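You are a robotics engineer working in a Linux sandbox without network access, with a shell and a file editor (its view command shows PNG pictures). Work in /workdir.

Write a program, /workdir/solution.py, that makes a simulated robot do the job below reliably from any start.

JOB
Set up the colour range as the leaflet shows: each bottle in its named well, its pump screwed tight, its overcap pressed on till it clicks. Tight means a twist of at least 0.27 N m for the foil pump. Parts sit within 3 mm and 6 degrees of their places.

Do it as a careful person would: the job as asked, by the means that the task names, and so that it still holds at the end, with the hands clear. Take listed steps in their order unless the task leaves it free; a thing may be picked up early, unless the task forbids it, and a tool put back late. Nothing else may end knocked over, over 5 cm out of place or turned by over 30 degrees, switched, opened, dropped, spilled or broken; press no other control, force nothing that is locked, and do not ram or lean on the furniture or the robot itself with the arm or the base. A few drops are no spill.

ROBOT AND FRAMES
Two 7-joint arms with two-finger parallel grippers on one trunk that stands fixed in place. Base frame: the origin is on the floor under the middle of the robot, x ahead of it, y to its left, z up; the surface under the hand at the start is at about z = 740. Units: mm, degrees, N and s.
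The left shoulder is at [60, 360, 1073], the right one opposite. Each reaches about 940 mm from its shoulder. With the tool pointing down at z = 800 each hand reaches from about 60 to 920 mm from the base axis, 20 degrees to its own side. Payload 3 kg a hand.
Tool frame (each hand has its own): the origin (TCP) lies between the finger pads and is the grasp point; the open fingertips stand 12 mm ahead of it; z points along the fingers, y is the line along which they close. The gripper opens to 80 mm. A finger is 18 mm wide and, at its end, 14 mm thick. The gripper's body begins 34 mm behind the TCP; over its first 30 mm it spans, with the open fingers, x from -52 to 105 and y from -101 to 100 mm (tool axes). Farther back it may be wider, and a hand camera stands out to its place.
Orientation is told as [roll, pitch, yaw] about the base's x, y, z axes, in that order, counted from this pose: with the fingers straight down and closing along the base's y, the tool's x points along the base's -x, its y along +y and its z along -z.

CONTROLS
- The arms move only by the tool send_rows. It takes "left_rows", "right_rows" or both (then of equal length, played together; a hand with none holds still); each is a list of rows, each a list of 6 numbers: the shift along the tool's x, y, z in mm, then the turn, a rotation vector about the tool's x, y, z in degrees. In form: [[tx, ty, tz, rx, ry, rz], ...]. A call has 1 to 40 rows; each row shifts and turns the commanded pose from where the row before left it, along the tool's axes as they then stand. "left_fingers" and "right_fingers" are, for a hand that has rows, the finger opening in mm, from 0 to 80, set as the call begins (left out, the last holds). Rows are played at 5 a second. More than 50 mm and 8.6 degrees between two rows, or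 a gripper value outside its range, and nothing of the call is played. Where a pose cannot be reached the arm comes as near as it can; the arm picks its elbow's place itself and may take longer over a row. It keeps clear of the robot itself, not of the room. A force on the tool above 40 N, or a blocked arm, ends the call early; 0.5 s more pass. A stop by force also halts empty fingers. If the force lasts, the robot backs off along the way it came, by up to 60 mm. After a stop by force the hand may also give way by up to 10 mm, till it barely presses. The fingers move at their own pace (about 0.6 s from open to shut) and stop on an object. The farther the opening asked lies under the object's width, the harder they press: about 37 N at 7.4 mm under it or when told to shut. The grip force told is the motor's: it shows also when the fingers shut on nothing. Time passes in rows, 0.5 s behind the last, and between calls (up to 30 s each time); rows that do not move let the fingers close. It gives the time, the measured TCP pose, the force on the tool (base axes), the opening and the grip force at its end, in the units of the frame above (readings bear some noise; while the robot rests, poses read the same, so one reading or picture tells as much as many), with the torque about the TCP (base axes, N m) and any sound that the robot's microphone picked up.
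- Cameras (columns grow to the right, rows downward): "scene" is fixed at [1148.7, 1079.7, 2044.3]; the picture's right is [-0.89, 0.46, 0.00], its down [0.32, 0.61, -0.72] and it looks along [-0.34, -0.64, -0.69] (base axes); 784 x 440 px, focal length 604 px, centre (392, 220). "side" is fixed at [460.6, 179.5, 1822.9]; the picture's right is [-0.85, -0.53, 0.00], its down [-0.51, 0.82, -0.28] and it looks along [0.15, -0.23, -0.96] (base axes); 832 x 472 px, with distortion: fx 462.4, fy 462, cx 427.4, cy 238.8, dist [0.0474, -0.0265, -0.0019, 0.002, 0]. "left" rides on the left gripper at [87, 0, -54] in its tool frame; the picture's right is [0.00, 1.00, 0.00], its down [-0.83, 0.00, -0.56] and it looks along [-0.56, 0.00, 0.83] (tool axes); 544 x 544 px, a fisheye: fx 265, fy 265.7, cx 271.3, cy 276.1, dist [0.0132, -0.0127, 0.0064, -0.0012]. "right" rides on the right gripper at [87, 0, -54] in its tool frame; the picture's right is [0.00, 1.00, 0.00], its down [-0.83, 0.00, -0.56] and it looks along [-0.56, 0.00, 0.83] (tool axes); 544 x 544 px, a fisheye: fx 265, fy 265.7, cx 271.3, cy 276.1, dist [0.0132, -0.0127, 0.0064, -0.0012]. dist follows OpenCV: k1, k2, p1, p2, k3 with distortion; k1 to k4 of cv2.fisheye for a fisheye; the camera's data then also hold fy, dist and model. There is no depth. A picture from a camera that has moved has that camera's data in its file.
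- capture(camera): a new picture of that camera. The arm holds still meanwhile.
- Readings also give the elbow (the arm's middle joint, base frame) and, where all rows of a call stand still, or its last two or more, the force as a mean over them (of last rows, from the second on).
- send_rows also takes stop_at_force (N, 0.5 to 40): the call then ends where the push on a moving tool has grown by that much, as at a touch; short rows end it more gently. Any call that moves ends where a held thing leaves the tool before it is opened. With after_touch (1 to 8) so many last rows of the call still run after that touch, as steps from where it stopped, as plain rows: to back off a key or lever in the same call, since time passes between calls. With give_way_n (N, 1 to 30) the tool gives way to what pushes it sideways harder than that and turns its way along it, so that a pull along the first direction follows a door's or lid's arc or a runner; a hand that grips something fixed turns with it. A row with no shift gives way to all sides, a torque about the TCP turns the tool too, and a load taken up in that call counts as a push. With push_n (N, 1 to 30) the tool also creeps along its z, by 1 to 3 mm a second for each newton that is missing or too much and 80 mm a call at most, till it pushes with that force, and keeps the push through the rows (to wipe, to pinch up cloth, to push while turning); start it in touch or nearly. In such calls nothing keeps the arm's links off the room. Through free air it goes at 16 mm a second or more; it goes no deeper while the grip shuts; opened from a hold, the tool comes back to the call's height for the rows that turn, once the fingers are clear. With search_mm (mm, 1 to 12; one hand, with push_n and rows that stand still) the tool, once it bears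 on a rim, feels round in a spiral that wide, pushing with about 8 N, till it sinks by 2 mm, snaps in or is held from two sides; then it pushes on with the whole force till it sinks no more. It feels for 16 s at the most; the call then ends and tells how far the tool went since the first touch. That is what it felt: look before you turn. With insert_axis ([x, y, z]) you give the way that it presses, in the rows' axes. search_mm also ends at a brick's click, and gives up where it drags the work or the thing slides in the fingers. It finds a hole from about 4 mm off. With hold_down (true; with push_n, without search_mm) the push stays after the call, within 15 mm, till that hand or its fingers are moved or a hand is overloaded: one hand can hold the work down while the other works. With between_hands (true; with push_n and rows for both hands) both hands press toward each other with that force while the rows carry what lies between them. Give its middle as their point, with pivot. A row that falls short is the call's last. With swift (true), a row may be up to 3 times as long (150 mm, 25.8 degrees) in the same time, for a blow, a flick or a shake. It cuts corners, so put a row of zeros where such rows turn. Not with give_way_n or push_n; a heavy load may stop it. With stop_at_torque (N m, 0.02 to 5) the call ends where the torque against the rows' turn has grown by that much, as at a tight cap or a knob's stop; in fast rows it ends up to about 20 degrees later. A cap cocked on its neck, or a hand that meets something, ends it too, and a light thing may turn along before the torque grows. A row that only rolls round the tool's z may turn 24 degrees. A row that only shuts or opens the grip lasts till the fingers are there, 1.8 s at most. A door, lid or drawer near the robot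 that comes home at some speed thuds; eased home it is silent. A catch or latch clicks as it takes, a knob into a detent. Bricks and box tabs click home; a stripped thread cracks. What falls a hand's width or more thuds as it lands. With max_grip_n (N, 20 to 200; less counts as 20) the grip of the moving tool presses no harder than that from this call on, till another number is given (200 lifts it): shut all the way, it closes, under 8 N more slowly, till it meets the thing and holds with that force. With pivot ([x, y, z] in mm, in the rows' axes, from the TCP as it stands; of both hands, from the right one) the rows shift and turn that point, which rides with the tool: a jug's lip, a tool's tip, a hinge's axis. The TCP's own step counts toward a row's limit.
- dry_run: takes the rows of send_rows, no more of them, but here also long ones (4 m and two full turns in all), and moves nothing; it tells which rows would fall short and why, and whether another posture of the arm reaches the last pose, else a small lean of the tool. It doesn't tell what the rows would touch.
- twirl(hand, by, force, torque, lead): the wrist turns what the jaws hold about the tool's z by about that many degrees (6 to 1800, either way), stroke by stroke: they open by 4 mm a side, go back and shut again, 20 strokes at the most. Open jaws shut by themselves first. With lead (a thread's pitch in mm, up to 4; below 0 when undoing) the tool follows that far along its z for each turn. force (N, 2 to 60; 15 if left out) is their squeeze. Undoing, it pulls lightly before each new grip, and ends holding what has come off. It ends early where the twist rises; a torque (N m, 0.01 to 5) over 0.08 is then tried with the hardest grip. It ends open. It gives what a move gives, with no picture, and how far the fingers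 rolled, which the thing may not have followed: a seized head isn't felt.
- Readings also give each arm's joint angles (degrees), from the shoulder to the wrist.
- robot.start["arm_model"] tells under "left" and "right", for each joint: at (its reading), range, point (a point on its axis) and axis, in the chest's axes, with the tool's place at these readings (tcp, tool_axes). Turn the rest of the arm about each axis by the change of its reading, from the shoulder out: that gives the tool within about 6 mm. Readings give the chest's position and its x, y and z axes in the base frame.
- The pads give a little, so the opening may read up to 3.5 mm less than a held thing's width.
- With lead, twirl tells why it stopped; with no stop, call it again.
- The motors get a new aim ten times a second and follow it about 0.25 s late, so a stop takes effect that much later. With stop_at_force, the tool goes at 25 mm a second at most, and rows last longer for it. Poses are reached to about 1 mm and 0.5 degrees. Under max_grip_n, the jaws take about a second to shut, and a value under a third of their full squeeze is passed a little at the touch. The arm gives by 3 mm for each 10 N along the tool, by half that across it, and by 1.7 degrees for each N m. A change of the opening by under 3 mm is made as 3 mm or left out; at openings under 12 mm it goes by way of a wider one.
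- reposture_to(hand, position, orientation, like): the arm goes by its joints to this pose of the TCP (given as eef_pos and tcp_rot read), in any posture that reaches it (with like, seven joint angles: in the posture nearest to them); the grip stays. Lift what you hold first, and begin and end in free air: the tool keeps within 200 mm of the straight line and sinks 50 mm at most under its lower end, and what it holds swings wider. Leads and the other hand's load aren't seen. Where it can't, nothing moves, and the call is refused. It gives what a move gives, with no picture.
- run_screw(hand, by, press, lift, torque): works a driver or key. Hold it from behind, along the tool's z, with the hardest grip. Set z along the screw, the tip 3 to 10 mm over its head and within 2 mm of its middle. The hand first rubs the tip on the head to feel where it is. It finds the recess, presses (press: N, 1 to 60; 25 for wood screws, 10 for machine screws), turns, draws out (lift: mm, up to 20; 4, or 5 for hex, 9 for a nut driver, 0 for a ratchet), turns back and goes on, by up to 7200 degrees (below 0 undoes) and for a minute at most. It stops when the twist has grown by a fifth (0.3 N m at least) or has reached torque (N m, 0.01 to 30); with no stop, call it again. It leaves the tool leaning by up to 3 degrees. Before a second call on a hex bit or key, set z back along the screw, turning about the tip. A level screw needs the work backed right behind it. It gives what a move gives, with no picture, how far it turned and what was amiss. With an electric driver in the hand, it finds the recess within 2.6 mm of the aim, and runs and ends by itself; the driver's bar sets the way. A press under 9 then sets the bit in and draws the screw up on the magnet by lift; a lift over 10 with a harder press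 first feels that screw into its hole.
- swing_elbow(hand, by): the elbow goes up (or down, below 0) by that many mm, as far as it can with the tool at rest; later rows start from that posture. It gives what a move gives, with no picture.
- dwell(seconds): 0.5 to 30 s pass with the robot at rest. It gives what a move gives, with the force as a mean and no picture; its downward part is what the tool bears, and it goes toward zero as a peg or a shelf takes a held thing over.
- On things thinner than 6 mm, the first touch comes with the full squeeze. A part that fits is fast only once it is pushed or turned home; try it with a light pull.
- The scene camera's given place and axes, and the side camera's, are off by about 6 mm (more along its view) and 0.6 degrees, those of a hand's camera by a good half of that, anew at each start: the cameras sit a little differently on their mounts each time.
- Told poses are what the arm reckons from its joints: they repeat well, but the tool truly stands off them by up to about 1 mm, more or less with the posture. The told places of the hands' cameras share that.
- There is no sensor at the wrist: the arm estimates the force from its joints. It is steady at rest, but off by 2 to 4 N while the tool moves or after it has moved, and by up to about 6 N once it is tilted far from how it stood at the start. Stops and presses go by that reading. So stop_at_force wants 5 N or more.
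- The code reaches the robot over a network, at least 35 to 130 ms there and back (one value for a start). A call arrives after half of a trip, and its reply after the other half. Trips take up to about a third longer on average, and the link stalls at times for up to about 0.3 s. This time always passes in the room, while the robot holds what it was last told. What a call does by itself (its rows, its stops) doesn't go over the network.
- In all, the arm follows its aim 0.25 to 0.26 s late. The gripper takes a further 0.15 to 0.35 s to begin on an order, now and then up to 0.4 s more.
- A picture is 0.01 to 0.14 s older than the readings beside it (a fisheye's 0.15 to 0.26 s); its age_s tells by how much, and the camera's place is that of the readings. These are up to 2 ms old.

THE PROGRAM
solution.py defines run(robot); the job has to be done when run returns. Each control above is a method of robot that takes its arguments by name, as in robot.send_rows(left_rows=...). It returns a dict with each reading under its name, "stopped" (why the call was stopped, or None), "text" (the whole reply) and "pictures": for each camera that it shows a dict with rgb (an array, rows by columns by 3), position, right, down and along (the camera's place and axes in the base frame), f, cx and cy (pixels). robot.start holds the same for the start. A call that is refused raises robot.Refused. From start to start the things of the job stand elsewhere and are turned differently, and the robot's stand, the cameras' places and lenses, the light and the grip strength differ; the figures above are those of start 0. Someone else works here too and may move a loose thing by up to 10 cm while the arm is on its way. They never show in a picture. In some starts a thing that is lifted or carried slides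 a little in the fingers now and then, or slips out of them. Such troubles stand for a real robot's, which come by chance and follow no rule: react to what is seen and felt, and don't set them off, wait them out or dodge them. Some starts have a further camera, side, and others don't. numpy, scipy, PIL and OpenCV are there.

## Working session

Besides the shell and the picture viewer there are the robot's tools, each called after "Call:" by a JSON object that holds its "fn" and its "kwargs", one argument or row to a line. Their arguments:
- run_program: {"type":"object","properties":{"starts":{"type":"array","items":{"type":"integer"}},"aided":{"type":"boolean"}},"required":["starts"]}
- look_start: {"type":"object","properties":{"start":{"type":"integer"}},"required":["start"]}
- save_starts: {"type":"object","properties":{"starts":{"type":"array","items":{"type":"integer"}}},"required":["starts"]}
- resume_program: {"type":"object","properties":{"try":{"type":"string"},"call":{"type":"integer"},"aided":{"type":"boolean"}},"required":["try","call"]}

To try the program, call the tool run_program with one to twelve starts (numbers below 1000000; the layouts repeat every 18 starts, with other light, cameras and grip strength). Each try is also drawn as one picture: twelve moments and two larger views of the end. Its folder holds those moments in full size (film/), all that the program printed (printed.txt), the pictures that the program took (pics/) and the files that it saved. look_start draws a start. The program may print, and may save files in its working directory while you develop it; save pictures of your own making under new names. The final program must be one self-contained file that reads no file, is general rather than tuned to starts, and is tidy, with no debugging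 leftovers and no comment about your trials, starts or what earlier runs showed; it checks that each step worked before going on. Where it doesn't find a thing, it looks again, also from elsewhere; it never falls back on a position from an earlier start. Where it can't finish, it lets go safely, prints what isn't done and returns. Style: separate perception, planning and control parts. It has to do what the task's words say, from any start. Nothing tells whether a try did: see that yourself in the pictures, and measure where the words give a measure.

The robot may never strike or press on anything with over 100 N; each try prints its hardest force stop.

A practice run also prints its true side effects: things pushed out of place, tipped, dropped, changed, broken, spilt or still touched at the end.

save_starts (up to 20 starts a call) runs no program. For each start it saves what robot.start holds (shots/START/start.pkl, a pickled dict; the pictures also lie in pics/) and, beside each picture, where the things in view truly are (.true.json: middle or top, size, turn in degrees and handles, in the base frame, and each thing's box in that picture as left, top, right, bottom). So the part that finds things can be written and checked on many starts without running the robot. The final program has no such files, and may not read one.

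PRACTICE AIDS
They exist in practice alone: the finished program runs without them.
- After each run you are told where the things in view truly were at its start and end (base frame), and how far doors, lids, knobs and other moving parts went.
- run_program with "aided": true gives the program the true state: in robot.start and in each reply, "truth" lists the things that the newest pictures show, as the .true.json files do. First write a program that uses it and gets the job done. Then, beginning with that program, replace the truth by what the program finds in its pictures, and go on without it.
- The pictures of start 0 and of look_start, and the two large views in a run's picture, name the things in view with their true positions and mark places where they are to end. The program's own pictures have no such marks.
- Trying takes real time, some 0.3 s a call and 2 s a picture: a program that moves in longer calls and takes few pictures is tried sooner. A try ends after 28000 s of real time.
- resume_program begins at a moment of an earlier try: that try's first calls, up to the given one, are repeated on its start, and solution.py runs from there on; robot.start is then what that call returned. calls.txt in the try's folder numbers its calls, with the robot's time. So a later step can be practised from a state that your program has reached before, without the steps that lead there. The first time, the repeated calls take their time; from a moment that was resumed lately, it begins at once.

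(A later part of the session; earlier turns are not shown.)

```bash
cd /workdir; cat src/a_model.py src/b1_view.py
```

```text
"""Sets up the colour range: bottles into their wells, pumps screwed tight, overcaps clicked on.

The file has five parts: the model of the things, perception, planning, control and the job.
Lengths are in mm, angles in degrees unless a name says otherwise, forces in N.
"""
import copy
import itertools
import math
from collections import Counter
from dataclasses import dataclass, field, replace
from typing import NamedTuple

import cv2
import numpy as np
from scipy import ndimage
from scipy.optimize import least_squares, linear_sum_assignment
from scipy.spatial.transform import Rotation, Slerp

# ======================================================================================
# Model: geometry, and the shapes of the things and of the hand
# ======================================================================================

UP = np.array([0.0, 0.0, 1.0])
SIDES = ("left", "right")


class Trouble(Exception):
    """A step went wrong in a way that a fresh look and another try may mend."""


class Gone(Trouble):
    """A part is not where it should be."""

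    def __init__(self, part):
        super().__init__(f"the {part} is not where it was")
        self.part = part


class Stuck(Exception):
    """There is no way to go on with this step."""


def unit(v):
    v = np.asarray(v, float)
    return v / (np.linalg.norm(v, axis=-1, keepdims=True) + 1e-12)


def dot(a, b):
    return (a * b).sum(-1)


def heading(angle):
    """Level unit vector(s) at that angle from the x axis."""
    a = np.radians(angle)
    return np.stack([np.cos(a), np.sin(a), np.zeros_like(a)], -1)


def bearing(v):
    return np.degrees(np.arctan2(v[..., 1], v[..., 0]))


def angle_between(a, b):
    return np.degrees(np.arccos(np.clip(dot(unit(a), unit(b)), -1, 1)))


def turn(axis, angle):
    """Rotation matrix (or matrices) about an axis."""
    return Rotation.from_rotvec(np.radians(angle)[..., None] * unit(axis)).as_matrix()


def frame(z, x):
    """Axes with that z, and with x as near to the given one as can be."""
    z = unit(z)
    x = unit(x - z * dot(x, z)[..., None])
    z = np.broadcast_to(z, x.shape)
    return np.stack([x, np.cross(z, x), z], -1)


def across(axis):
    """Some unit vector at a right angle to the axis: the most upward one, if it lies."""
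    axis = np.asarray(axis, float)
    other = np.where(np.abs(axis[..., 2:]) < 0.9, UP, [1.0, 0.0, 0.0])
    return unit(other - axis * dot(other, axis)[..., None])


def grid(*axes):
    """All combinations of the given values, one to a row."""
    return np.stack(np.meshgrid(*axes, indexing="ij"), -1).reshape(-1, len(axes)).astype(float)


class Pose(NamedTuple):
    """A place and axes; both may have a leading dimension, for many poses at once."""
    p: np.ndarray
    R: np.ndarray

    def at(self, index):
        return Pose(self.p[index], self.R[index])

    def shifted(self, by):
        return Pose(self.p + by, self.R)

    def raised(self, by):
        return self.shifted(np.asarray(by, float)[..., None] * UP)

    def outer(self, points):
        """From this frame into the base frame."""
        points = np.asarray(points, float)
        origin = self.p[:, None] if self.p.ndim == 2 and points.ndim == 2 else self.p
        return points @ np.swapaxes(self.R, -1, -2) + origin

    def inner(self, points):
        """From the base frame into this one."""
        return (points - self.p) @ self.R


class Shape(NamedTuple):
    """A turned part, as sections (from, to, radius at from, radius at to) along its axis."""
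    name: str
    sections: tuple

    @property
    def bottom(self):
        return self.sections[0][0]

    @property
    def top(self):
        return self.sections[-1][1]

    @property
    def radius(self):
        return max(max(section[2:]) for section in self.sections)


BOTTLE = Shape("bottle", ((0, 95, 18.7, 18.7), (95, 106, 18.7, 11), (106, 125, 11.2, 11.2)))
PUMP = Shape("pump", ((-102, 0, 2, 2), (0, 21, 13.5, 13.5), (21, 30, 10, 10), (30, 44, 8, 8)))
CAP = Shape("overcap", ((0, 28, 11.5, 11.5),))
SHAPES = (BOTTLE, PUMP, CAP)

# The station's frame has its origin on the plinth's top, in the middle well; y runs along the wells.
WELL_NAMES = ("black", "white", "blue", "amber", "clear")
WELLS = np.array([[0.0, 64.0 * (2 - i), 0.0] for i in range(5)])
WELL_RADIUS, WELL_FLOOR, WELL_PLAY = 19.6, -17.0, 2.5
RACK_SLOTS = np.array([[-117.3, -196.5 - 50 * i, 90.0] for i in range(5)])
PLINTH_HEIGHT = 775.0


class Box(NamedTuple):
    x0: float
    x1: float
    y0: float
    y1: float
    top: float

    @property
    def corners(self):
        return np.array([[self.x0, self.y0, self.top], [self.x1, self.y0, self.top],
                         [self.x1, self.y1, self.top], [self.x0, self.y1, self.top]])

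    def holds(self, points, margin=0.0):
        x, y = points[..., 0], points[..., 1]
        return (x > self.x0 - margin) & (x < self.x1 + margin) & (y > self.y0 - margin) & (y < self.y1 + margin)


TABLE = Box(-225, 568, -652, 650, -35)
MAT = Box(-214, 105, -440, 440, -25)
PLINTH = Box(-50, 34.7, -165.7, 165.7, 0)
RACK = Box(-141, -94, -424, -168, 90)
RACK_FOOT = Box(-149, -86, -424, -168, -20)
WALLS = (Box(-900, 900, -900, -655, 900), Box(570, 900, -900, 900, 900))
LEAFLET_WIDTH, LEAFLET_HEIGHT, LEAFLET_LEAN, LEAFLET_LEDGE = 421.0, 301.0, 30.0, 5.5

# Heights of one part's foot over that of the part that bears it.
PUMP_SEATED, PUMP_TIGHT = 113.5, 109.0
CAP_RESTING, CAP_CLICKED = 21.0, 20.0
THREAD_LEAD, THREAD_TURN = 3.0, 540.0

# The hand, in the tool's frame.
CAMERA_AT = np.array([87.0, 0.0, -54.0])
CAMERA_DIP = 56.0
FINGER_AHEAD, FINGER_HALF = 11.5, 9.0
PAD_OUTLINE = np.array([(9, 1, 9.2), (9, 9.1, 9.2), (9, 9.1, -5.7), (-9, 9.1, -5.7), (-9, 1, -5.7)])    # y from its face
HAND_BLOCKS = (((-19, 19), (-102, 102), (-48, -34)), ((-31, 31), (-102, 102), (-115, -48)),
               ((-53, -28), (-20, 20), (-85, -44)), ((75, 110), (-14, 14), (-85, -50)),
               ((28, 80), (-14, 14), (-105, -80)), ((-50, 88), (-62, 62), (-150, -115)),
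               ((-44, 44), (-44, 44), (-180, -150)))


def finger_blocks(opening):
    """Each finger as a slim tip and two thicker stretches behind it."""
    half = opening / 2
    steps = ((FINGER_HALF, 15, (-2, FINGER_AHEAD)), (10, 20, (-12, -2)), (10.5, 26, (-34, -12)))
    return tuple(((-x, x), tuple(sorted((side * half, side * (half + thick)))), z)
                 for side in (1, -1) for x, thick, z in steps)


@dataclass(eq=False)
class Part:
    """A bottle, pump or overcap: where its foot is, and which way its axis points from there."""
    shape: Shape
    foot: np.ndarray
    axis: np.ndarray = field(default_factory=UP.copy)
    colour: str = ""
    tints: np.ndarray = None    # of a bottle: how unlike each colour it looks
    oriented: bool = False      # of an overcap: whether its foot is known to be the open end

    def __str__(self):
        return f"{self.colour} {self.shape.name}".strip()

    def point(self, along):
        return self.foot + np.asarray(along, float)[..., None] * self.axis

    @property
    def middle(self):
        return self.point(self.shape.top / 2)

    @property
    def lying(self):
        return bool(abs(self.axis[2]) < 0.7)

    def rings(self, along, radius, count=12):
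        """Points on circles round the axis: one circle for each place along it."""
        axes = frame(self.axis, across(self.axis))
        circle = heading(np.arange(count) * 360 / count) @ axes.T
        return self.point(along)[:, None] + np.asarray(radius, float)[:, None, None] * circle

    def hulls(self):
        """The corners of each section."""
        return [self.rings([a, b], [ra, rb]).reshape(-1, 3) for a, b, ra, rb in self.shape.sections]

    def distance(self, points):
        """How far the points are from the part's axis, as seen from above."""
        start, span = self.point(self.shape.bottom)[:2], (self.shape.top - self.shape.bottom) * self.axis[:2]
        share = np.clip((points[..., :2] - start) @ span / (span @ span + 1e-9), 0, 1)
        return np.linalg.norm(points[..., :2] - start - share[..., None] * span, axis=-1)

    def overlaps(self, other):
        core = self.point(np.linspace(5, self.shape.top - 5, 6))
        return other.distance(core).min() < 0.7 * (self.shape.radius + other.shape.radius)

    def seen_from(self, pose):
        return replace(self, foot=pose.inner(self.foot), axis=self.axis @ pose.R)

    def carried_by(self, pose):
        return replace(self, foot=pose.outer(self.foot), axis=pose.R @ self.axis)

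    def move_to(self, other):
        self.foot, self.axis = other.foot, other.axis

    def turn_round(self):
        self.foot, self.axis = self.point(self.shape.top), -self.axis


@dataclass(eq=False)
class Well:
    """One well of the plinth, and how far its work has come."""
    name: str
    floor: np.ndarray
    parts: list = field(default_factory=list)
    turned: float = 0.0     # how far its pump has been screwed down
    tight: bool = False
    clicked: bool = False

    def has(self, shape):
        return any(part.shape is shape for part in self.parts)

    @property
    def due(self):
        """The shape that is to be worked on next, or None."""
        return BOTTLE if not self.parts else PUMP if not self.tight else CAP if not self.clicked else None

    def seat(self, shape):
        """Where the next part, of that shape, comes to rest."""
        if shape is BOTTLE:
            return Part(BOTTLE, self.floor)
        return Part(shape, self.parts[-1].point(PUMP_SEATED if shape is PUMP else CAP_RESTING))

    def lose(self):
        """Takes its top part off the books; tells the trouble that this is."""
        if len(self.parts) < 3:
            self.turned, self.tight = 0.0, False
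        return Gone(self.parts.pop())

    def finished(self):
        """The three parts as they are to end."""
        heights = (0, PUMP_TIGHT, PUMP_TIGHT + CAP_CLICKED)
        return [Part(shape, self.floor + height * UP) for shape, height in zip(SHAPES, heights)]


class World:
    """What is known of the table: the station, the leaflet, the loose parts and the wells."""

    def __init__(self, station):
        self.station = station
        self.leaflet = None
        self.loose, self.carried = [], []
        self.wells = [Well(name, station.outer(at + WELL_FLOOR * UP)) for name, at in zip(WELL_NAMES, WELLS)]

    @property
    def parts(self):
        return self.loose + [part for well in self.wells for part in well.parts]

    def all_loose(self, shape):
        return [part for part in self.loose if part.shape is shape]

    def missing(self, shape):
        return len(self.wells) - sum(part.shape is shape for part in self.parts + self.carried)

    def free_slots(self):
        """The holes of the rack in which no pump is known to hang."""
        return [slot for slot in self.station.outer(RACK_SLOTS)
                if all(np.linalg.norm(pump.foot - slot) > 20 for pump in self.all_loose(PUMP))]

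    def ground(self, points):
        """The height of the table, mat or plinth under each point."""
        local = self.station.inner(points)
        top = np.where(PLINTH.holds(local), PLINTH.top, np.where(MAT.holds(local), MAT.top, TABLE.top))
        return self.station.p[2] + top

    def under_leaflet(self, points):
        stand = Box(0, 200, -LEAFLET_WIDTH / 2, LEAFLET_WIDTH / 2, 0)
        return np.zeros(len(points), bool) if self.leaflet is None else stand.holds(self.leaflet.inner(points))

    def leaflet_hulls(self):
        """The leaflet on its stand, as steps; till it is found, all the room that it may take."""
        if self.leaflet is None:
            return [self.station.outer(Box(110 + 0.55 * up, 570, -450, 380, TABLE.top + up + 27).corners)
                    for up in range(0, 270, 27)]
        slope = math.tan(math.radians(LEAFLET_LEAN))
        top = LEAFLET_HEIGHT * math.cos(math.radians(LEAFLET_LEAN)) + 2
        half = LEAFLET_WIDTH / 2 + 3
        return [self.leaflet.outer(Box(slope * up - 4, 200, -half, half, up + top / 20).corners)
                for up in np.arange(20) * top / 20]

    def fixed_hulls(self):
        boxes = [PLINTH, RACK, RACK_FOOT, *WALLS]
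        if self.missing(BOTTLE):
            boxes.append(TABLE._replace(top=MAT.top + BOTTLE.top))
        return [self.station.outer(box.corners) for box in boxes] + self.leaflet_hulls()


# ======================================================================================
# Perception: pictures, the station, the cameras' mounts, and the parts
# ======================================================================================

class View:
    """A picture with its camera. Of a hand's camera, it also knows what the hand itself hides."""

    def __init__(self, picture, tool=None, opening=80.0, load=None):
        self.rgb = np.ascontiguousarray(picture["rgb"])
        axes = np.array([picture["right"], picture["down"], picture["along"]], float).T
        self.told = Pose(np.array(picture["position"], float), Rotation.from_matrix(axes).as_matrix())
        self.pose = self.told
        self.tool, self.opening = tool, opening
        self.loads = [] if load is None else [load.carried_by(tool)]
        self.focal = np.array([picture["f"], picture.get("fy", picture["f"])])
        self.centre = np.array([picture["cx"], picture["cy"]])
        self.fisheye = picture.get("model") == "fisheye"
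        self.distortion = np.array(picture.get("dist", np.zeros(5)), float)
        self.valid = self._unhidden(opening)
        self._edges = {}

    def mounted(self, error):
        """The camera's pose, given how it is shifted (mm) and turned (degrees) on its mount."""
        return Pose(self.told.outer(error[:3]), self.told.R @ Rotation.from_rotvec(error[3:], degrees=True).as_matrix())

    def from_tool(self):
        """The same view, told in the tool's frame, with nothing held in the way."""
        view = copy.copy(self)
        view.pose, view.loads = Pose(self.tool.inner(self.pose.p), self.tool.R.T @ self.pose.R), []
        return view

    def project(self, points, pose=None):
        local = (self.pose if pose is None else pose).inner(points)
        x, y, z, k = local[..., 0], local[..., 1], local[..., 2], self.distortion
        if self.fisheye:
            off_axis = np.hypot(x, y) + 1e-9
            angle = np.arctan2(off_axis, z)
            square = np.minimum(angle * angle, 2.5)
            scale = angle * (1 + square * (k[0] + square * (k[1] + square * (k[2] + square * k[3])))) / off_axis
        else:
            z = np.maximum(z, 1.0)
            square = np.minimum((x * x + y * y) / (z * z), 1.5)
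            scale = (1 + square * (k[0] + square * k[1])) / z
        return np.stack([x * scale, y * scale], -1) * self.focal + self.centre

    def _unhidden(self, opening):
        valid = np.full(self.rgb.shape[:2], 1, np.uint8)
        if self.fisheye:
            rim = ndimage.binary_opening(self.rgb.max(2) < 6, iterations=2, border_value=1)
            rows, columns = np.indices(valid.shape)
            valid[rim & (np.hypot(columns - self.centre[0], rows - self.centre[1]) > 270)] = 0
            valid = cv2.erode(valid, np.ones((9, 9), np.uint8))
        if self.tool is not None:
            for block in finger_blocks(opening):
                corners = self.project(self.tool.outer(grid(*block)))
                cv2.fillConvexPoly(valid, cv2.convexHull(corners.astype(np.int32)), 0)
            palm = self.project(self.tool.outer(grid([20], np.linspace(-200, 200, 41), [-33])))
            cv2.fillPoly(valid, [np.vstack([palm, [[900, 900], [-400, 900]]]).astype(np.int32)], 0)
            valid = cv2.erode(valid, np.ones((11, 11), np.uint8))
        valid[[0, -1]] = 0
        valid[:, [0, -1]] = 0
        return valid

    def sees(self, pixels):
        cells = np.rint(pixels).astype(np.intp)
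        height, width = self.valid.shape
        return self.valid[np.clip(cells[..., 1], 0, height - 1), np.clip(cells[..., 0], 0, width - 1)] > 0

    @staticmethod
    def sample(image, pixels):
        """The image's values at pixel places of any shape."""
        flat = pixels.reshape(-1, 2).astype(np.float32)
        block = np.zeros((-(-len(flat) // 1024) * 1024, 2), np.float32)
        block[:len(flat)] = flat
        values = cv2.remap(image, block.reshape(-1, 1024, 2), None, cv2.INTER_LINEAR, borderMode=cv2.BORDER_REPLICATE)
        return values.reshape(-1, *image.shape[2:])[:len(flat)].reshape(*pixels.shape[:-1], *image.shape[2:])

    def grey(self, blur=0.7):
        return cv2.GaussianBlur(self.rgb.astype(np.float32).mean(2), (0, 0), blur)

    def edges(self, blur):
        """Each pixel's edge as a vector at twice its normal's angle; its length is up to 1, faint or strong."""
        if blur not in self._edges:
            smooth = cv2.GaussianBlur(np.sqrt(self.rgb.astype(np.float32) + 12), (0, 0), blur)
            dx, dy = cv2.Scharr(smooth, -1, 1, 0), cv2.Scharr(smooth, -1, 0, 1)
            doubled = np.stack([(dx * dx - dy * dy).sum(2), (2 * dx * dy).sum(2)], -1)
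            strength = np.sqrt(np.linalg.norm(doubled, axis=-1)) + 1e-6
            grain = np.quantile(strength[self.valid > 0], 0.3)
            nearby = cv2.GaussianBlur(cv2.dilate(strength, np.ones((5, 5), np.uint8)), (0, 0), 1.0)
            self._edges[blur] = doubled / (strength * (np.maximum(nearby, strength) + 4 * grain))[..., None]
        return self._edges[blur]

    def support(self, points, tangents, blur):
        """How well the picture shows an edge along each tangent (-1 to 1), and which points it can see."""
        pixels = self.project(points)
        along = self.project(points + tangents) - pixels
        edge = self.sample(self.edges(blur), pixels)
        x, y = along[..., 0], along[..., 1]
        return (edge[..., 0] * (y * y - x * x) - edge[..., 1] * 2 * x * y) / (x * x + y * y + 1e-9), self.sees(pixels)


def plinth_pattern(yaw, cell):
    """The plinth's top as seen from above: bright, with dark wells, on a dark mat."""
    x, y = np.meshgrid(np.arange(-140, 141, cell), np.arange(-196, 197, cell), indexing="ij")
    local = np.stack([x, y, np.zeros_like(x)], -1) @ turn(UP, yaw)
    in_well = (np.linalg.norm(local[..., None, :] - WELLS, axis=-1) < WELL_RADIUS).any(-1)
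    return (PLINTH.holds(local) & ~in_well).astype(np.float32), PLINTH.holds(local, 14).astype(np.float32)


def locate_station(views):
    """The rough pose of the station, or None: where the views best match the plinth's pattern."""
    cell = 4.0
    xs, ys = np.arange(150, 1200, cell), np.arange(-800, 800, cell)
    plane = grid(xs, ys, [PLINTH_HEIGHT]).reshape(len(xs), len(ys), 3)
    flats = []
    for view in views:
        pixels = view.project(plane)
        flats.append(np.log(view.sample(view.grey(), pixels) + 20))
    best, station = 0.0, None
    for yaw in np.arange(-27.0, 28.0, 3.0):
        pattern, mask = plinth_pattern(yaw, cell)
        matches = [cv2.matchTemplate(flat, pattern, cv2.TM_CCOEFF_NORMED, mask=mask) for flat in flats]
        matches = [ndimage.maximum_filter(np.where(np.abs(m) <= 1, m, 0), 3).clip(0) for m in matches]
        score = ndimage.gaussian_filter(sum(match ** 3 for match in matches), 1.0)
        row, column = np.unravel_index(score.argmax(), score.shape)
        if score[row, column] > best:
            best = score[row, column]
            station = Pose(plane[row + pattern.shape[0] // 2, column + pattern.shape[1] // 2], turn(UP, yaw))
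    return station if best > 0.3 else None


class Edges(NamedTuple):
    """Points on edges between bright and dark: the edge's direction at each, and the way to its dark side."""
    points: np.ndarray
    along: np.ndarray
    darker: np.ndarray

    def carried_by(self, pose):
        return Edges(pose.outer(self.points), self.along @ pose.R.T, self.darker @ pose.R.T)


def straight_edges(corners, spacing, dark):
    """The edges from corner to corner, which turn dark toward the given point."""
    pieces = []
    for a, b in itertools.pairwise(corners):
        points = a + np.linspace(0.1, 0.9, int(np.linalg.norm(b - a) / spacing))[:, None] * (b - a)
        pieces.append((points, np.tile(unit(b - a), (len(points), 1)), unit(dark - points)))
    return Edges(*map(np.vstack, zip(*pieces)))


def plinth_edges():
    """The rim of the plinth's top and those of its wells, in the station's frame."""
    rim = straight_edges([*PLINTH.corners, PLINTH.corners[0]], 12, np.zeros(3))
    circle = heading(np.arange(0, 360, 15))
    wells = [(well + WELL_RADIUS * circle, np.cross(circle, UP), -circle) for well in WELLS]
    return Edges(*map(np.vstack, zip(rim._replace(darker=-rim.darker), *wells)))


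def pad_edges(opening):
    """The outlines of both black finger pads, in the tool's frame."""
    pads = [(PAD_OUTLINE + [0, opening / 2, 0]) * [1, sign, 1] for sign in (1, -1)]
    return Edges(*map(np.vstack, zip(*(straight_edges(pad, 0.6, pad[:-1].mean(0) * [1, 0.9, 1]) for pad in pads))))


def find_steps(view, pose, edges, reach):
    """Near each point of the edges, the place in the picture where it turns dark most sharply; its normal; if it does."""
    pixels = view.project(edges.points, pose)
    along = unit(view.project(edges.points + 0.5 * edges.along, pose) - pixels)
    normal = along[:, ::-1] * [1, -1]
    normal *= np.sign(dot(view.project(edges.points + 0.5 * edges.darker, pose) - pixels, normal))[:, None]
    offsets = np.arange(-reach - 1, reach + 1.01, 0.5)
    profile = view.sample(view.grey(), pixels[:, None] + normal[:, None] * offsets[:, None])
    fall = profile[:, :-2] - profile[:, 2:]
    peak, each = fall[:, 1:-1].argmax(1) + 1, np.arange(len(pixels))
    before, at, after = fall[each, peak - 1], fall[each, peak], fall[each, peak + 1]
    fine = np.clip(0.5 * (before - after) / np.minimum(before - 2 * at + after, -1e-6), -1, 1)
    return pixels + normal * (offsets[peak + 1] + 0.5 * fine)[:, None], normal, at > 4


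def calibrate(station, views):
    """Fits the station's pose and each hand camera's mount to the plinth and the finger pads in {side: views}.

    Returns the station, the mounts' errors, and each view's misfit in pixels.
    """
    plinth = plinth_edges()
    shots = [(slice(4 + 6 * i, 10 + 6 * i), view, pad_edges(view.opening).carried_by(view.tool))
             for i, side in enumerate(views) for view in views[side]]
    x = np.r_[station.p, bearing(station.R[:, 0]), np.zeros(6 * len(views))]
    spread = np.tile([4, 4, 6, 0.3, 0.3, 0.3], len(views))

    def misfits(x):
        rims = Pose(x[:3], turn(UP, x[3])).outer(plinth.points)
        return [dot(view.project(np.vstack([rims, pads.points]), view.mounted(x[mount])) - found, normal)[used]
                for (mount, view, pads), (found, normal, used) in zip(shots, steps)]

    for stage, reach in enumerate((14, 10, 6, 3, 3, 2, 2)):
        rims, steps = plinth.carried_by(Pose(x[:3], turn(UP, x[3]))), []
        for mount, view, pads in shots:
            far, near = (find_steps(view, view.mounted(x[mount]), *both) for both in ((rims, reach), (pads, 3 * reach)))
            found, normal, used = map(np.concatenate, zip(far, near))
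            steps.append((found, normal, used & np.r_[view.sees(far[0]), np.full(len(pads.points), stage > 2)]))
        # The views tell the height only weakly: where they agree with the table's known height, it is kept.
        free = np.ones(len(x))
        if reach <= 2 and abs(x[2] - PLINTH_HEIGHT) < 4:
            x[2], free[2] = PLINTH_HEIGHT, 0
        x = x + free * least_squares(
            lambda step: np.concatenate(misfits(x + free * step) + [(x + step)[4:] / spread]), 0 * x,
            loss="soft_l1" if stage < 4 else "cauchy", f_scale=0.5).x
    mounts = {side: x[4 + 6 * i:10 + 6 * i] for i, side in enumerate(views)}
    return Pose(x[:3], turn(UP, x[3])), mounts, [np.median(np.abs(m)) if len(m) > 30 else np.inf for m in misfits(x)]
```

```bash
cd /workdir; cat src/b2_parts.py src/b2b_contour.py src/b3_leaflet.py src/b4_looks.py
```

```text
# Circles on each shape that show as edges: place along the axis, radius, and the way its face looks (0: any).
RIMS = {"bottle": ((0.5, 18.2, -1), (125, 10.8, 0)),
        "pump": ((0, 13.5, -1), (21, 13.2, 1), (44, 7.8, 1)),
        "overcap": ((0, 11.4, 0), (28, 11.2, 0))}
MEDIUM, SOFT = 1.1, 1.7     # how much the pictures are blurred, in pixels


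def outline(shape, feet, axes, eye, spacing):
    """The edges that the shape shows to the eye at each of many poses: points, tangents and weights."""
    feet, axes = feet[:, None], axes[:, None]
    depth = dot(feet - eye, axes)
    offset = feet - eye - depth[..., None] * axes
    away, distance = unit(offset), np.linalg.norm(offset, axis=-1) + 1e-6
    sideways = np.cross(axes, away)
    pieces = []
    for a, b, ra, rb in shape.sections:
        count = max(1, round((b - a) / spacing * (0.4 if ra < 3 else 1)))
        share = (np.arange(count) + 0.5) / count
        along, radius, slope = a + share * (b - a), ra + share * (rb - ra), (rb - ra) / (b - a)
        cosine = (slope * (depth + along) - radius) / distance
        sine = np.sqrt(np.clip(1 - cosine ** 2, 0, 1))
        weight = np.minimum(1, 3 * sine) * np.minimum(1, 1.5 * distance / np.hypot(distance, depth + along))
        for sign in (1, -1):
            out = np.clip(cosine, -1, 1)[..., None] * away + sign * sine[..., None] * sideways
            pieces.append((feet + along[:, None] * axes + radius[:, None] * out, axes + slope * out, weight))
    for along, radius, facing in RIMS.get(shape.name, ()):
        count = max(6, round(math.tau * radius / spacing))
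        angle = (np.arange(count) + 0.5) * math.tau / count
        out = np.cos(angle)[:, None] * away + np.sin(angle)[:, None] * sideways
        wall_shows = distance * np.cos(angle) + radius < 0
        face_shows = (facing or along - shape.top / 2) * (depth + along) < 0
        weight = np.where(wall_shows != face_shows, 1.0, 0.4 * (face_shows | (facing == 0)))
        pieces.append((feet + along * axes + radius * out, np.cross(axes, out), weight))
    return [np.concatenate(piece, 1) for piece in zip(*pieces)]


def supports(shape, feet, axes, views, spacing=5.0, blur=SOFT):
    """For each pose and each point of the outline: how well the views bear it out, and how much they weigh."""
    axes = np.broadcast_to(axes, feet.shape)
    middles = feet + axes * shape.top / 2
    count = outline(shape, feet[:1], axes[:1], np.zeros(3), spacing)[2].shape[1]
    total, weight = np.zeros((len(feet), count)), np.full((len(feet), count), 0.3)
    for view in views:
        distance = np.linalg.norm(middles - view.pose.p, axis=1)
        near = np.flatnonzero(distance < 470)
        near = near[view.sees(view.project(middles[near]))]
        if len(near):
            points, tangents, weights = outline(shape, feet[near], axes[near], view.pose.p, spacing)
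            support, seen = view.support(points, tangents, blur)
            weights = weights * seen * np.minimum(300 / distance[near, None], 3) ** 2
            total[near] += weights * np.maximum(support, -0.15)
            weight[near] += weights
    return total / weight, weight


def evidence(*arguments, **options):
    """How well the views bear out a shape at each pose, from about 0 to 1."""
    support, weight = supports(*arguments, **options)
    return (support * weight).sum(1) / weight.sum(1)


def climb(score, start, spans, rounds=4, count=5):
    """The best point of ever finer grids round the start, and its score."""
    best, spans = np.array(start, float), np.array(spans, float)
    for _ in range(rounds):
        points = best + grid(*(np.linspace(-span, span, count if span else 1) for span in spans))
        scores = score(points)
        best, spans = points[scores.argmax()], spans * 0.55
    return best, scores.max()


def resting(world, shape, lying, places):
    """Feet and axes of parts at rest; each row of places is the middle's x and y, and the axis's bearing."""
    middles = np.c_[places[:, :2], np.zeros(len(places))]
    if not lying:
        return middles + world.ground(middles)[:, None] * UP, np.tile(UP, (len(places), 1))
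    axes = heading(places[:, 2])
    return middles + (world.ground(middles) + shape.radius)[:, None] * UP - axes * shape.top / 2, axes


def at_rest(world, shape, lying, place):
    (foot,), (axis,) = resting(world, shape, lying, np.array([place], float))
    return Part(shape, foot, axis)


def peaks(scores, size, count):
    """Indices of the highest local maxima."""
    tops = np.argwhere(scores == ndimage.maximum_filter(scores, size))
    return tops[np.argsort(-scores[tuple(tops.T)])[:count]]


def candidates(world, shape, lying, views, area):
    """Rough places (x, y, bearing) within an area of the station where the views suggest such a part."""
    cell = 3.5
    xs, ys = np.arange(area.x0, area.x1, cell), np.arange(area.y0, area.y1, cell)
    local = grid(xs, ys, [0])
    spots = world.station.outer(local)
    free = TABLE.holds(local) & ~WALLS[0].holds(local, 35) & ~RACK.holds(local) & ~world.under_leaflet(spots)
    for part in world.parts:
        free &= part.distance(spots) > part.shape.radius
    if not lying:
        scores = np.zeros(len(spots))
        scores[free] = evidence(shape, *resting(world, shape, False, spots[free]), views, shape.top / 5, SOFT)
        return spots.reshape(len(xs), len(ys), 3)[tuple(peaks(scores.reshape(len(xs), -1), 9, 14).T)]
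    # A lying part shows as two parallel edges: score thin slices of its longest section, then add them up along it.
    a, b, radius, _ = max(shape.sections, key=lambda section: section[1] - section[0])
    piece = Shape("slice", ((-1, 1, radius, radius),))
    middles = spots[free] * [1, 1, 0] + (world.ground(spots[free]) + shape.radius)[:, None] * UP
    bearings = np.arange(0, 180, 7.5 if b - a > 50 else 15)
    maps, sides = [], np.zeros((len(spots), 2), np.float32)
    for angle in bearings:
        sides[free] = supports(piece, middles, heading(angle) @ world.station.R.T, views, blur=SOFT)[0]
        steps = np.linspace(-0.45, 0.45, 21)[:, None] * (b - a) / cell * heading(angle)[:2]
        kernel = np.histogram2d(*steps.T, bins=[np.arange(-15.5, 16)] * 2)[0] / len(steps)
        maps.append(cv2.filter2D(sides.reshape(len(xs), len(ys), 2), -1, kernel).min(-1))
    k, i, j = peaks(np.array(maps), (3, 5, 5), 400).T
    flips, slides = grid((0, 180), np.linspace(-0.3, 0.3, 9) * (b - a) + (shape.top - a - b) / 2).T
    angles = bearings[k, None] + flips + bearing(world.station.R[:, 0])
    places = np.dstack([(spots[i * len(ys) + j, None] + heading(angles) * slides[:, None])[..., :2], angles])
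    scores = evidence(shape, *resting(world, shape, True, places.reshape(-1, 3)), views, 9, SOFT).reshape(len(k), -1)
    places, chosen = places[np.arange(len(k)), scores.argmax(1)], []
    for place in places[np.argsort(-scores.max(1))]:
        if sum(np.linalg.norm(place[:2] - other[:2]) < 15 for other in chosen) < 2:
            chosen.append(place)
    return chosen[:24]


def find_parts(world, shape, lying, views, area, most):
    """So many parts at the most, not yet known, that lie or stand in the area, with their certainty; the surest first."""
    def score(places):
        return evidence(shape, *resting(world, shape, lying, places), views, 9, SOFT)

    fits, found = [], []
    for place in candidates(world, shape, lying, views, area):
        place, _ = climb(score, place, [5, 5, (25 if shape is CAP else 7) * lying], 3)
        fits.append(refit(at_rest(world, shape, lying, place), views, 3.0, world.parts))
    for part, certainty in sorted(fits, key=lambda fit: -fit[1]):
        if not any(part.overlaps(other) for other in world.parts + [fit[0] for fit in found]):
            found.append((part, certainty))
    return found[:most]


# The exact profile of each shape, as corners (place along the axis, radius) from its foot to its top.
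PROFILES = {
    BOTTLE: np.array([(0, 0), (0, 14.5), (0.9, 16.7), (2.4, 17.8), (4.5, 18.2), (95, 18.2), (99, 17.6), (102, 16),
                      (104.5, 13.6), (106, 10.8), (125, 10.8), (125, 8.8), (124, 8.8)]),
    PUMP: np.array([(-102, 0), (-102, 1.9), (0, 1.9), (0, 13.3), (20, 13.3), (20, 9.7), (29.5, 9.7), (29.5, 7.7),
                    (44.5, 7.7), (44.5, 0)]),
    CAP: np.array([(1, 10.3), (0, 10.3), (0, 11.4), (28, 11.4), (28, 0)])}


def hides(part, points, eye):
    """Whether the part's body lies between each point and the eye."""
    sight = points[:, None] + unit(eye - points)[:, None] * np.geomspace(1.5, 250, 34)[:, None] - part.foot
    along = sight @ part.axis
    profile = PROFILES[part.shape][1:-2] if part.shape is BOTTLE else PROFILES[part.shape][1 + (part.shape is CAP):-1]
    radius = np.interp(along, *profile.T, left=0, right=0)
    return (np.linalg.norm(sight - along[..., None] * part.axis, axis=-1) < radius - 0.3).any(1)


def contour(part, eye, spacing):
    """The edges that the part shows to the eye: points, the short step along the edge at each, and weights."""
    profile = PROFILES[part.shape]
    axes = frame(part.axis, eye - part.foot + 1e-3 * across(part.axis))
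    distance, _, height = (eye - part.foot) @ axes
    spans = np.diff(profile, axis=0)
    normals = unit(spans[:, ::-1] * [-1, 1])    # along the axis, and away from it

    def facing(face, along, radius, cosine):
        return normals[face, 0] * (height - along) + normals[face, 1] * (distance * cosine - radius)

    def place(along, radius, angle):
        return np.stack([radius * np.cos(angle), radius * np.sin(angle), along + 0 * angle], -1)

    pieces = []
    for face, span in enumerate(spans):
        along, radius = profile[face]
        if face:
            count = math.ceil(math.tau * radius / spacing)
            angle = (np.arange(count) + 0.5) * math.tau / count
            fronts = sum(facing(f, along, radius, np.cos(angle)) > 0 for f in (face - 1, face))
            crease = 0.5 * (normals[face - 1] @ normals[face] < 0.3)
            weight = np.choose(fronts, [crease * (part.shape is CAP), 1.0, crease])
            pieces.append((place(along, radius, angle), place(0, math.tau * radius / count, angle + math.pi / 2), weight))
        cosine = -facing(face, along, radius, 0) / (normals[face, 1] * distance + 1e-9)
        if abs(cosine) < 1:
            count = math.ceil(np.linalg.norm(span) / spacing)
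            along, radius = (profile[face] + span * (np.arange(count)[:, None] + 0.5) / count).T
            for angle in np.outer([1, -1], np.full(count, math.acos(cosine))):
                pieces.append((place(along, radius, angle), place(*span / count, angle), np.ones(count)))
    points, steps, weights = (np.concatenate(piece) for piece in zip(*pieces))
    points, steps = points @ axes.T + part.foot, steps @ axes.T
    shown = (weights > 0) & ((part.shape is CAP) | ~hides(part, points, eye))
    return points[shown], steps[shown], weights[shown]


class Tracing:
    """A part's contour in some views, to score small moves of it. Other parts hide it, and so does a floor."""

    def __init__(self, part, views, others=(), floor=-np.inf):
        self.part, self.traces = part, []
        for view in views:
            distance = np.linalg.norm(part.middle - view.pose.p)
            if distance > 470:
                continue
            points, steps, weights = contour(part, view.pose.p, max(1.5, distance / 90))
            pixels = view.project(points)
            shown = view.sees(pixels) & (points[:, 2] > floor)
            for other in [*others, *view.loads]:
                if other is not part and angle_between(other.middle - view.pose.p, part.middle - view.pose.p) < 40:
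                    shown &= ~hides(other, points, view.pose.p)
            weights = weights * np.linalg.norm(view.project(points + steps) - pixels, axis=1) * min(1, 200 / distance)
            if shown.sum() > 10:
                self.traces.append((view, points[shown], unit(steps[shown]), weights[shown]))
        self.weights = np.concatenate([[30.0]] + [trace[3] for trace in self.traces])

    def _supports(self, moves, blur):
        supports = [view.support(moves.outer(points), tangents @ np.swapaxes(moves.R, 1, 2), blur)[0]
                    for view, points, tangents, _ in self.traces]
        return np.concatenate([np.zeros((len(moves.p), 1))] + supports, 1).clip(-0.15)

    def score(self, moves, blur):
        """How well the views bear the contour out after each of the rigid moves, from about 0 to 1."""
        return self._supports(moves, blur) @ self.weights / self.weights.sum()

    def certainty(self):
        """The score along the weaker part of the contour, which a stray edge or two cannot fake."""
        support = self._supports(Pose(np.zeros((1, 3)), np.eye(3)[None]), MEDIUM)[0]
        order = np.argsort(support)
        before = np.cumsum(self.weights[order]) - self.weights[order]
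        weaker = order[before < 0.7 * self.weights.sum()]
        return np.average(support[weaker], weights=self.weights[weaker])


def moves_about(pivot, shifts, axis, angles):
    R = turn(axis, angles)
    return Pose(pivot + shifts - R @ pivot, R)


def refit(part, views, reach, others=(), floor=-np.inf):
    """The part, shifted at its own height (and swung, if it lies) to where the views show it; and its certainty."""
    others = [other for other in others if other is not part]
    swing = min(16, reach * (3 if part.shape is CAP else 1)) * part.lying
    for blur, spans, count in ((SOFT, [reach, reach, swing], 9 if reach > 3 else 5), (MEDIUM, [1.2, 1.2, swing / 4], 5)):
        tracing = Tracing(part, views, others, floor)

        def moves(x):
            return moves_about(part.middle, x * [1, 1, 0], UP, x[:, 2])

        best, _ = climb(lambda x: tracing.score(moves(x), blur), [0, 0, 0], spans, 2, count)
        part = part.carried_by(moves(best[None]).at(0))
    return part, Tracing(part, views, others, floor).certainty()


def refit_stack(well, views, others, floor):
    """How far what stands in a well is to be shifted, as the views show it; and then the certainty of its top part."""
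    tracings = [Tracing(part, views, others, floor) for part in well.parts]
    shares = np.array([tracing.weights.sum() for tracing in tracings])

    def score(shifts, blur):
        moves = moves_about(well.floor, shifts, UP, np.zeros(len(shifts)))
        astray = np.linalg.norm(well.parts[0].foot + shifts - well.floor, axis=1) - WELL_PLAY
        return shares @ [tracing.score(moves, blur) for tracing in tracings] / shares.sum() - \
            0.005 * dot(shifts, shifts) - np.maximum(astray, 0)

    shift, _ = climb(lambda shifts: score(shifts, SOFT), [0, 0, 0], [3.5, 3.5, 0], 1, 9)
    shift, _ = climb(lambda shifts: score(shifts, MEDIUM), shift, [1, 1, 0], 3)
    top = well.parts[-1]
    rest = [other for other in others if other is not top]
    return shift, Tracing(replace(top, foot=top.foot + shift), views, rest, floor).certainty()


def refit_held(held, views):
    """A held part, slid and swung between the fingers to where the views show it; and the certainty gained by that.

    It is taken to slide downward rather than sideways.
    """
    closing = np.array([0.0, 1.0, 0.0])
    down = unit(-views[-1].tool.R[2] * [1, 0, 1])
    views = [view.from_tool() for view in views]
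    before = Tracing(held, views).certainty()

    def moves(x):
        return moves_about(np.zeros(3), x[:, :2] @ [down, np.cross(closing, down)], closing, x[:, 2])

    for blur, spans, count in ((SOFT, [13, 9, 16], 19), (MEDIUM, [1.5, 1, 1.5], 5)):
        tracing = Tracing(held, views)
        best, _ = climb(lambda x: tracing.score(moves(x), blur) - np.abs(x) @ [0.003, 0.025, 0.006], [0, 0, 0], spans, 2, count)
        held = held.carried_by(moves(best[None]).at(0))
    return held, Tracing(held, views).certainty() - before


def locate_leaflet(station, views):
    """The pose of the middle of the leaflet's lower edge (x points away behind it), or None."""
    rise = np.array([math.sin(math.radians(LEAFLET_LEAN)), 0, math.cos(math.radians(LEAFLET_LEAN))])
    sideways = np.array([0.0, 1.0, 0.0])
    width, height = np.linspace(-0.46, 0.46, 9) * LEAFLET_WIDTH, np.linspace(0.05, 0.95, 8) * LEAFLET_HEIGHT
    points = np.vstack([np.outer(width, sideways) + up * rise for up in (0, LEAFLET_HEIGHT)] +
                       [np.outer(height, rise) + side * LEAFLET_WIDTH / 2 * sideways for side in (1, -1)])
    tangents = np.vstack([np.tile(sideways, (2 * len(width), 1)), np.tile(rise, (2 * len(height), 1))])

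    def poses(x):
        return Pose(station.outer(np.c_[x[:, :2], np.full(len(x), TABLE.top + LEAFLET_LEDGE)]), station.R @ turn(UP, x[:, 2]))

    def score(x):
        at = poses(x)
        edge, along = at.outer(points), tangents @ np.swapaxes(at.R, 1, 2)
        supports = [view.support(edge, along, SOFT) for view in views]
        return sum((s.clip(0) * seen).sum(1) for s, seen in supports) / (sum(seen.sum(1) for _, seen in supports) + 40)

    coarse = grid(np.arange(100, 300, 5), np.arange(-200, 200, 6), np.arange(-24, 25, 2))
    scores = np.concatenate([score(block) for block in np.array_split(coarse, 12)])
    best, quality = max((climb(score, x, [5, 5, 2], 3) for x in coarse[np.argsort(-scores)[:12]]), key=lambda fit: fit[1])
    return poses(best[None]).at(0) if quality > 0.35 else None


# Each bottle's look against the plinth's white: how milky it is, and how much redder than blue.
TINTS = {"black": (0.07, 0.05), "white": (0.62, 0.0), "blue": (0.26, -0.7), "amber": (0.06, 0.5), "clear": (0.36, 0.0)}


def white_point(world, views):
    spots = world.station.outer(grid([27], np.linspace(-155, 155, 15), [0]))
    pixels = [view.project(spots) for view in views]
    return np.median(np.vstack([view.sample(view.rgb, at)[view.sees(at)] for view, at in zip(views, pixels)]), 0)


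def tint_misfit(bottle, views, white):
    """How unlike each colour of the range the bottle looks."""
    colours = []
    for view in views:
        sideways = unit(np.cross(bottle.axis, bottle.middle - view.pose.p))
        pixels = view.project(bottle.point(np.linspace(10, 80, 8))[:, None] + np.outer([-9, -4, 4, 9], sideways))
        if np.linalg.norm(bottle.middle - view.pose.p) < 470:
            colours.append(view.sample(view.rgb, pixels)[view.sees(pixels)] / white)
    red, _, blue = np.vstack(colours).T
    milky = np.quantile(np.minimum(red, blue) - 1.5 * np.maximum(red - blue, 0), 0.35)
    redness = math.log(np.median(red) / np.median(blue))
    return np.array([(3 * (max(milky, 0.05) - m)) ** 2 + (2 * (redness - r)) ** 2 for m, r in map(TINTS.get, WELL_NAMES)])


def name_bottles(world):
    """Shares out the colours that are not yet in the wells among the loose bottles."""
    bottles = world.all_loose(BOTTLE)
    free = [i for i, well in enumerate(world.wells) if not well.has(BOTTLE)]
    if bottles:
        for row, column in zip(*linear_sum_assignment([bottle.tints[free] for bottle in bottles])):
            bottles[row].colour = WELL_NAMES[free[column]]


def openness(cap, view):
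    """How much darker than the wall an overcap's far end looks: an open end shows one wall less."""
    ray = cap.middle - view.pose.p
    onward = cap.axis * np.sign(dot(ray, cap.axis))
    sideways = unit(np.cross(onward, ray))
    below = np.cross(sideways, onward)
    below *= np.sign(dot(below, ray))
    spread = np.linspace(-7.5, 7.5, 11)[:, None, None]
    chord, depth = cap.middle + 13.5 * onward + spread * sideways, np.sqrt(10.3 ** 2 - spread ** 2) * below
    grey = view.rgb.astype(np.float32).mean(2)
    mouth = view.sample(grey, view.project(chord + depth * np.linspace(-0.3, 0.55, 4)[:, None]))
    wall = view.sample(grey, view.project(chord + depth - onward * np.linspace(2.5, 6, 4)[:, None]))
    ground = view.sample(grey, view.project(cap.point(np.linspace(2, 26, 7))[:, None] + np.outer([-15, 15], sideways)))
    return np.clip(np.median((wall - mouth).mean(1)) / max(np.median(wall) - np.median(ground), 15), -0.15, 0.4)


def foot_is_open(cap, views):
    """Above 0 if a lying overcap's foot looks more open than its top; 0 unless both ends were seen."""
    votes = {-1: [], 1: []}
    for view in views:
        ray = cap.middle - view.pose.p
        slant = dot(unit(ray), cap.axis)
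        if 0.2 < abs(slant) < 0.62 and np.linalg.norm(ray) < 330 and view.sees(view.project(cap.hulls()[0])).all():
            votes[int(np.sign(slant))].append(openness(cap, view))
    return np.median(votes[-1]) - np.median(votes[1]) if all(votes.values()) else 0.0
```

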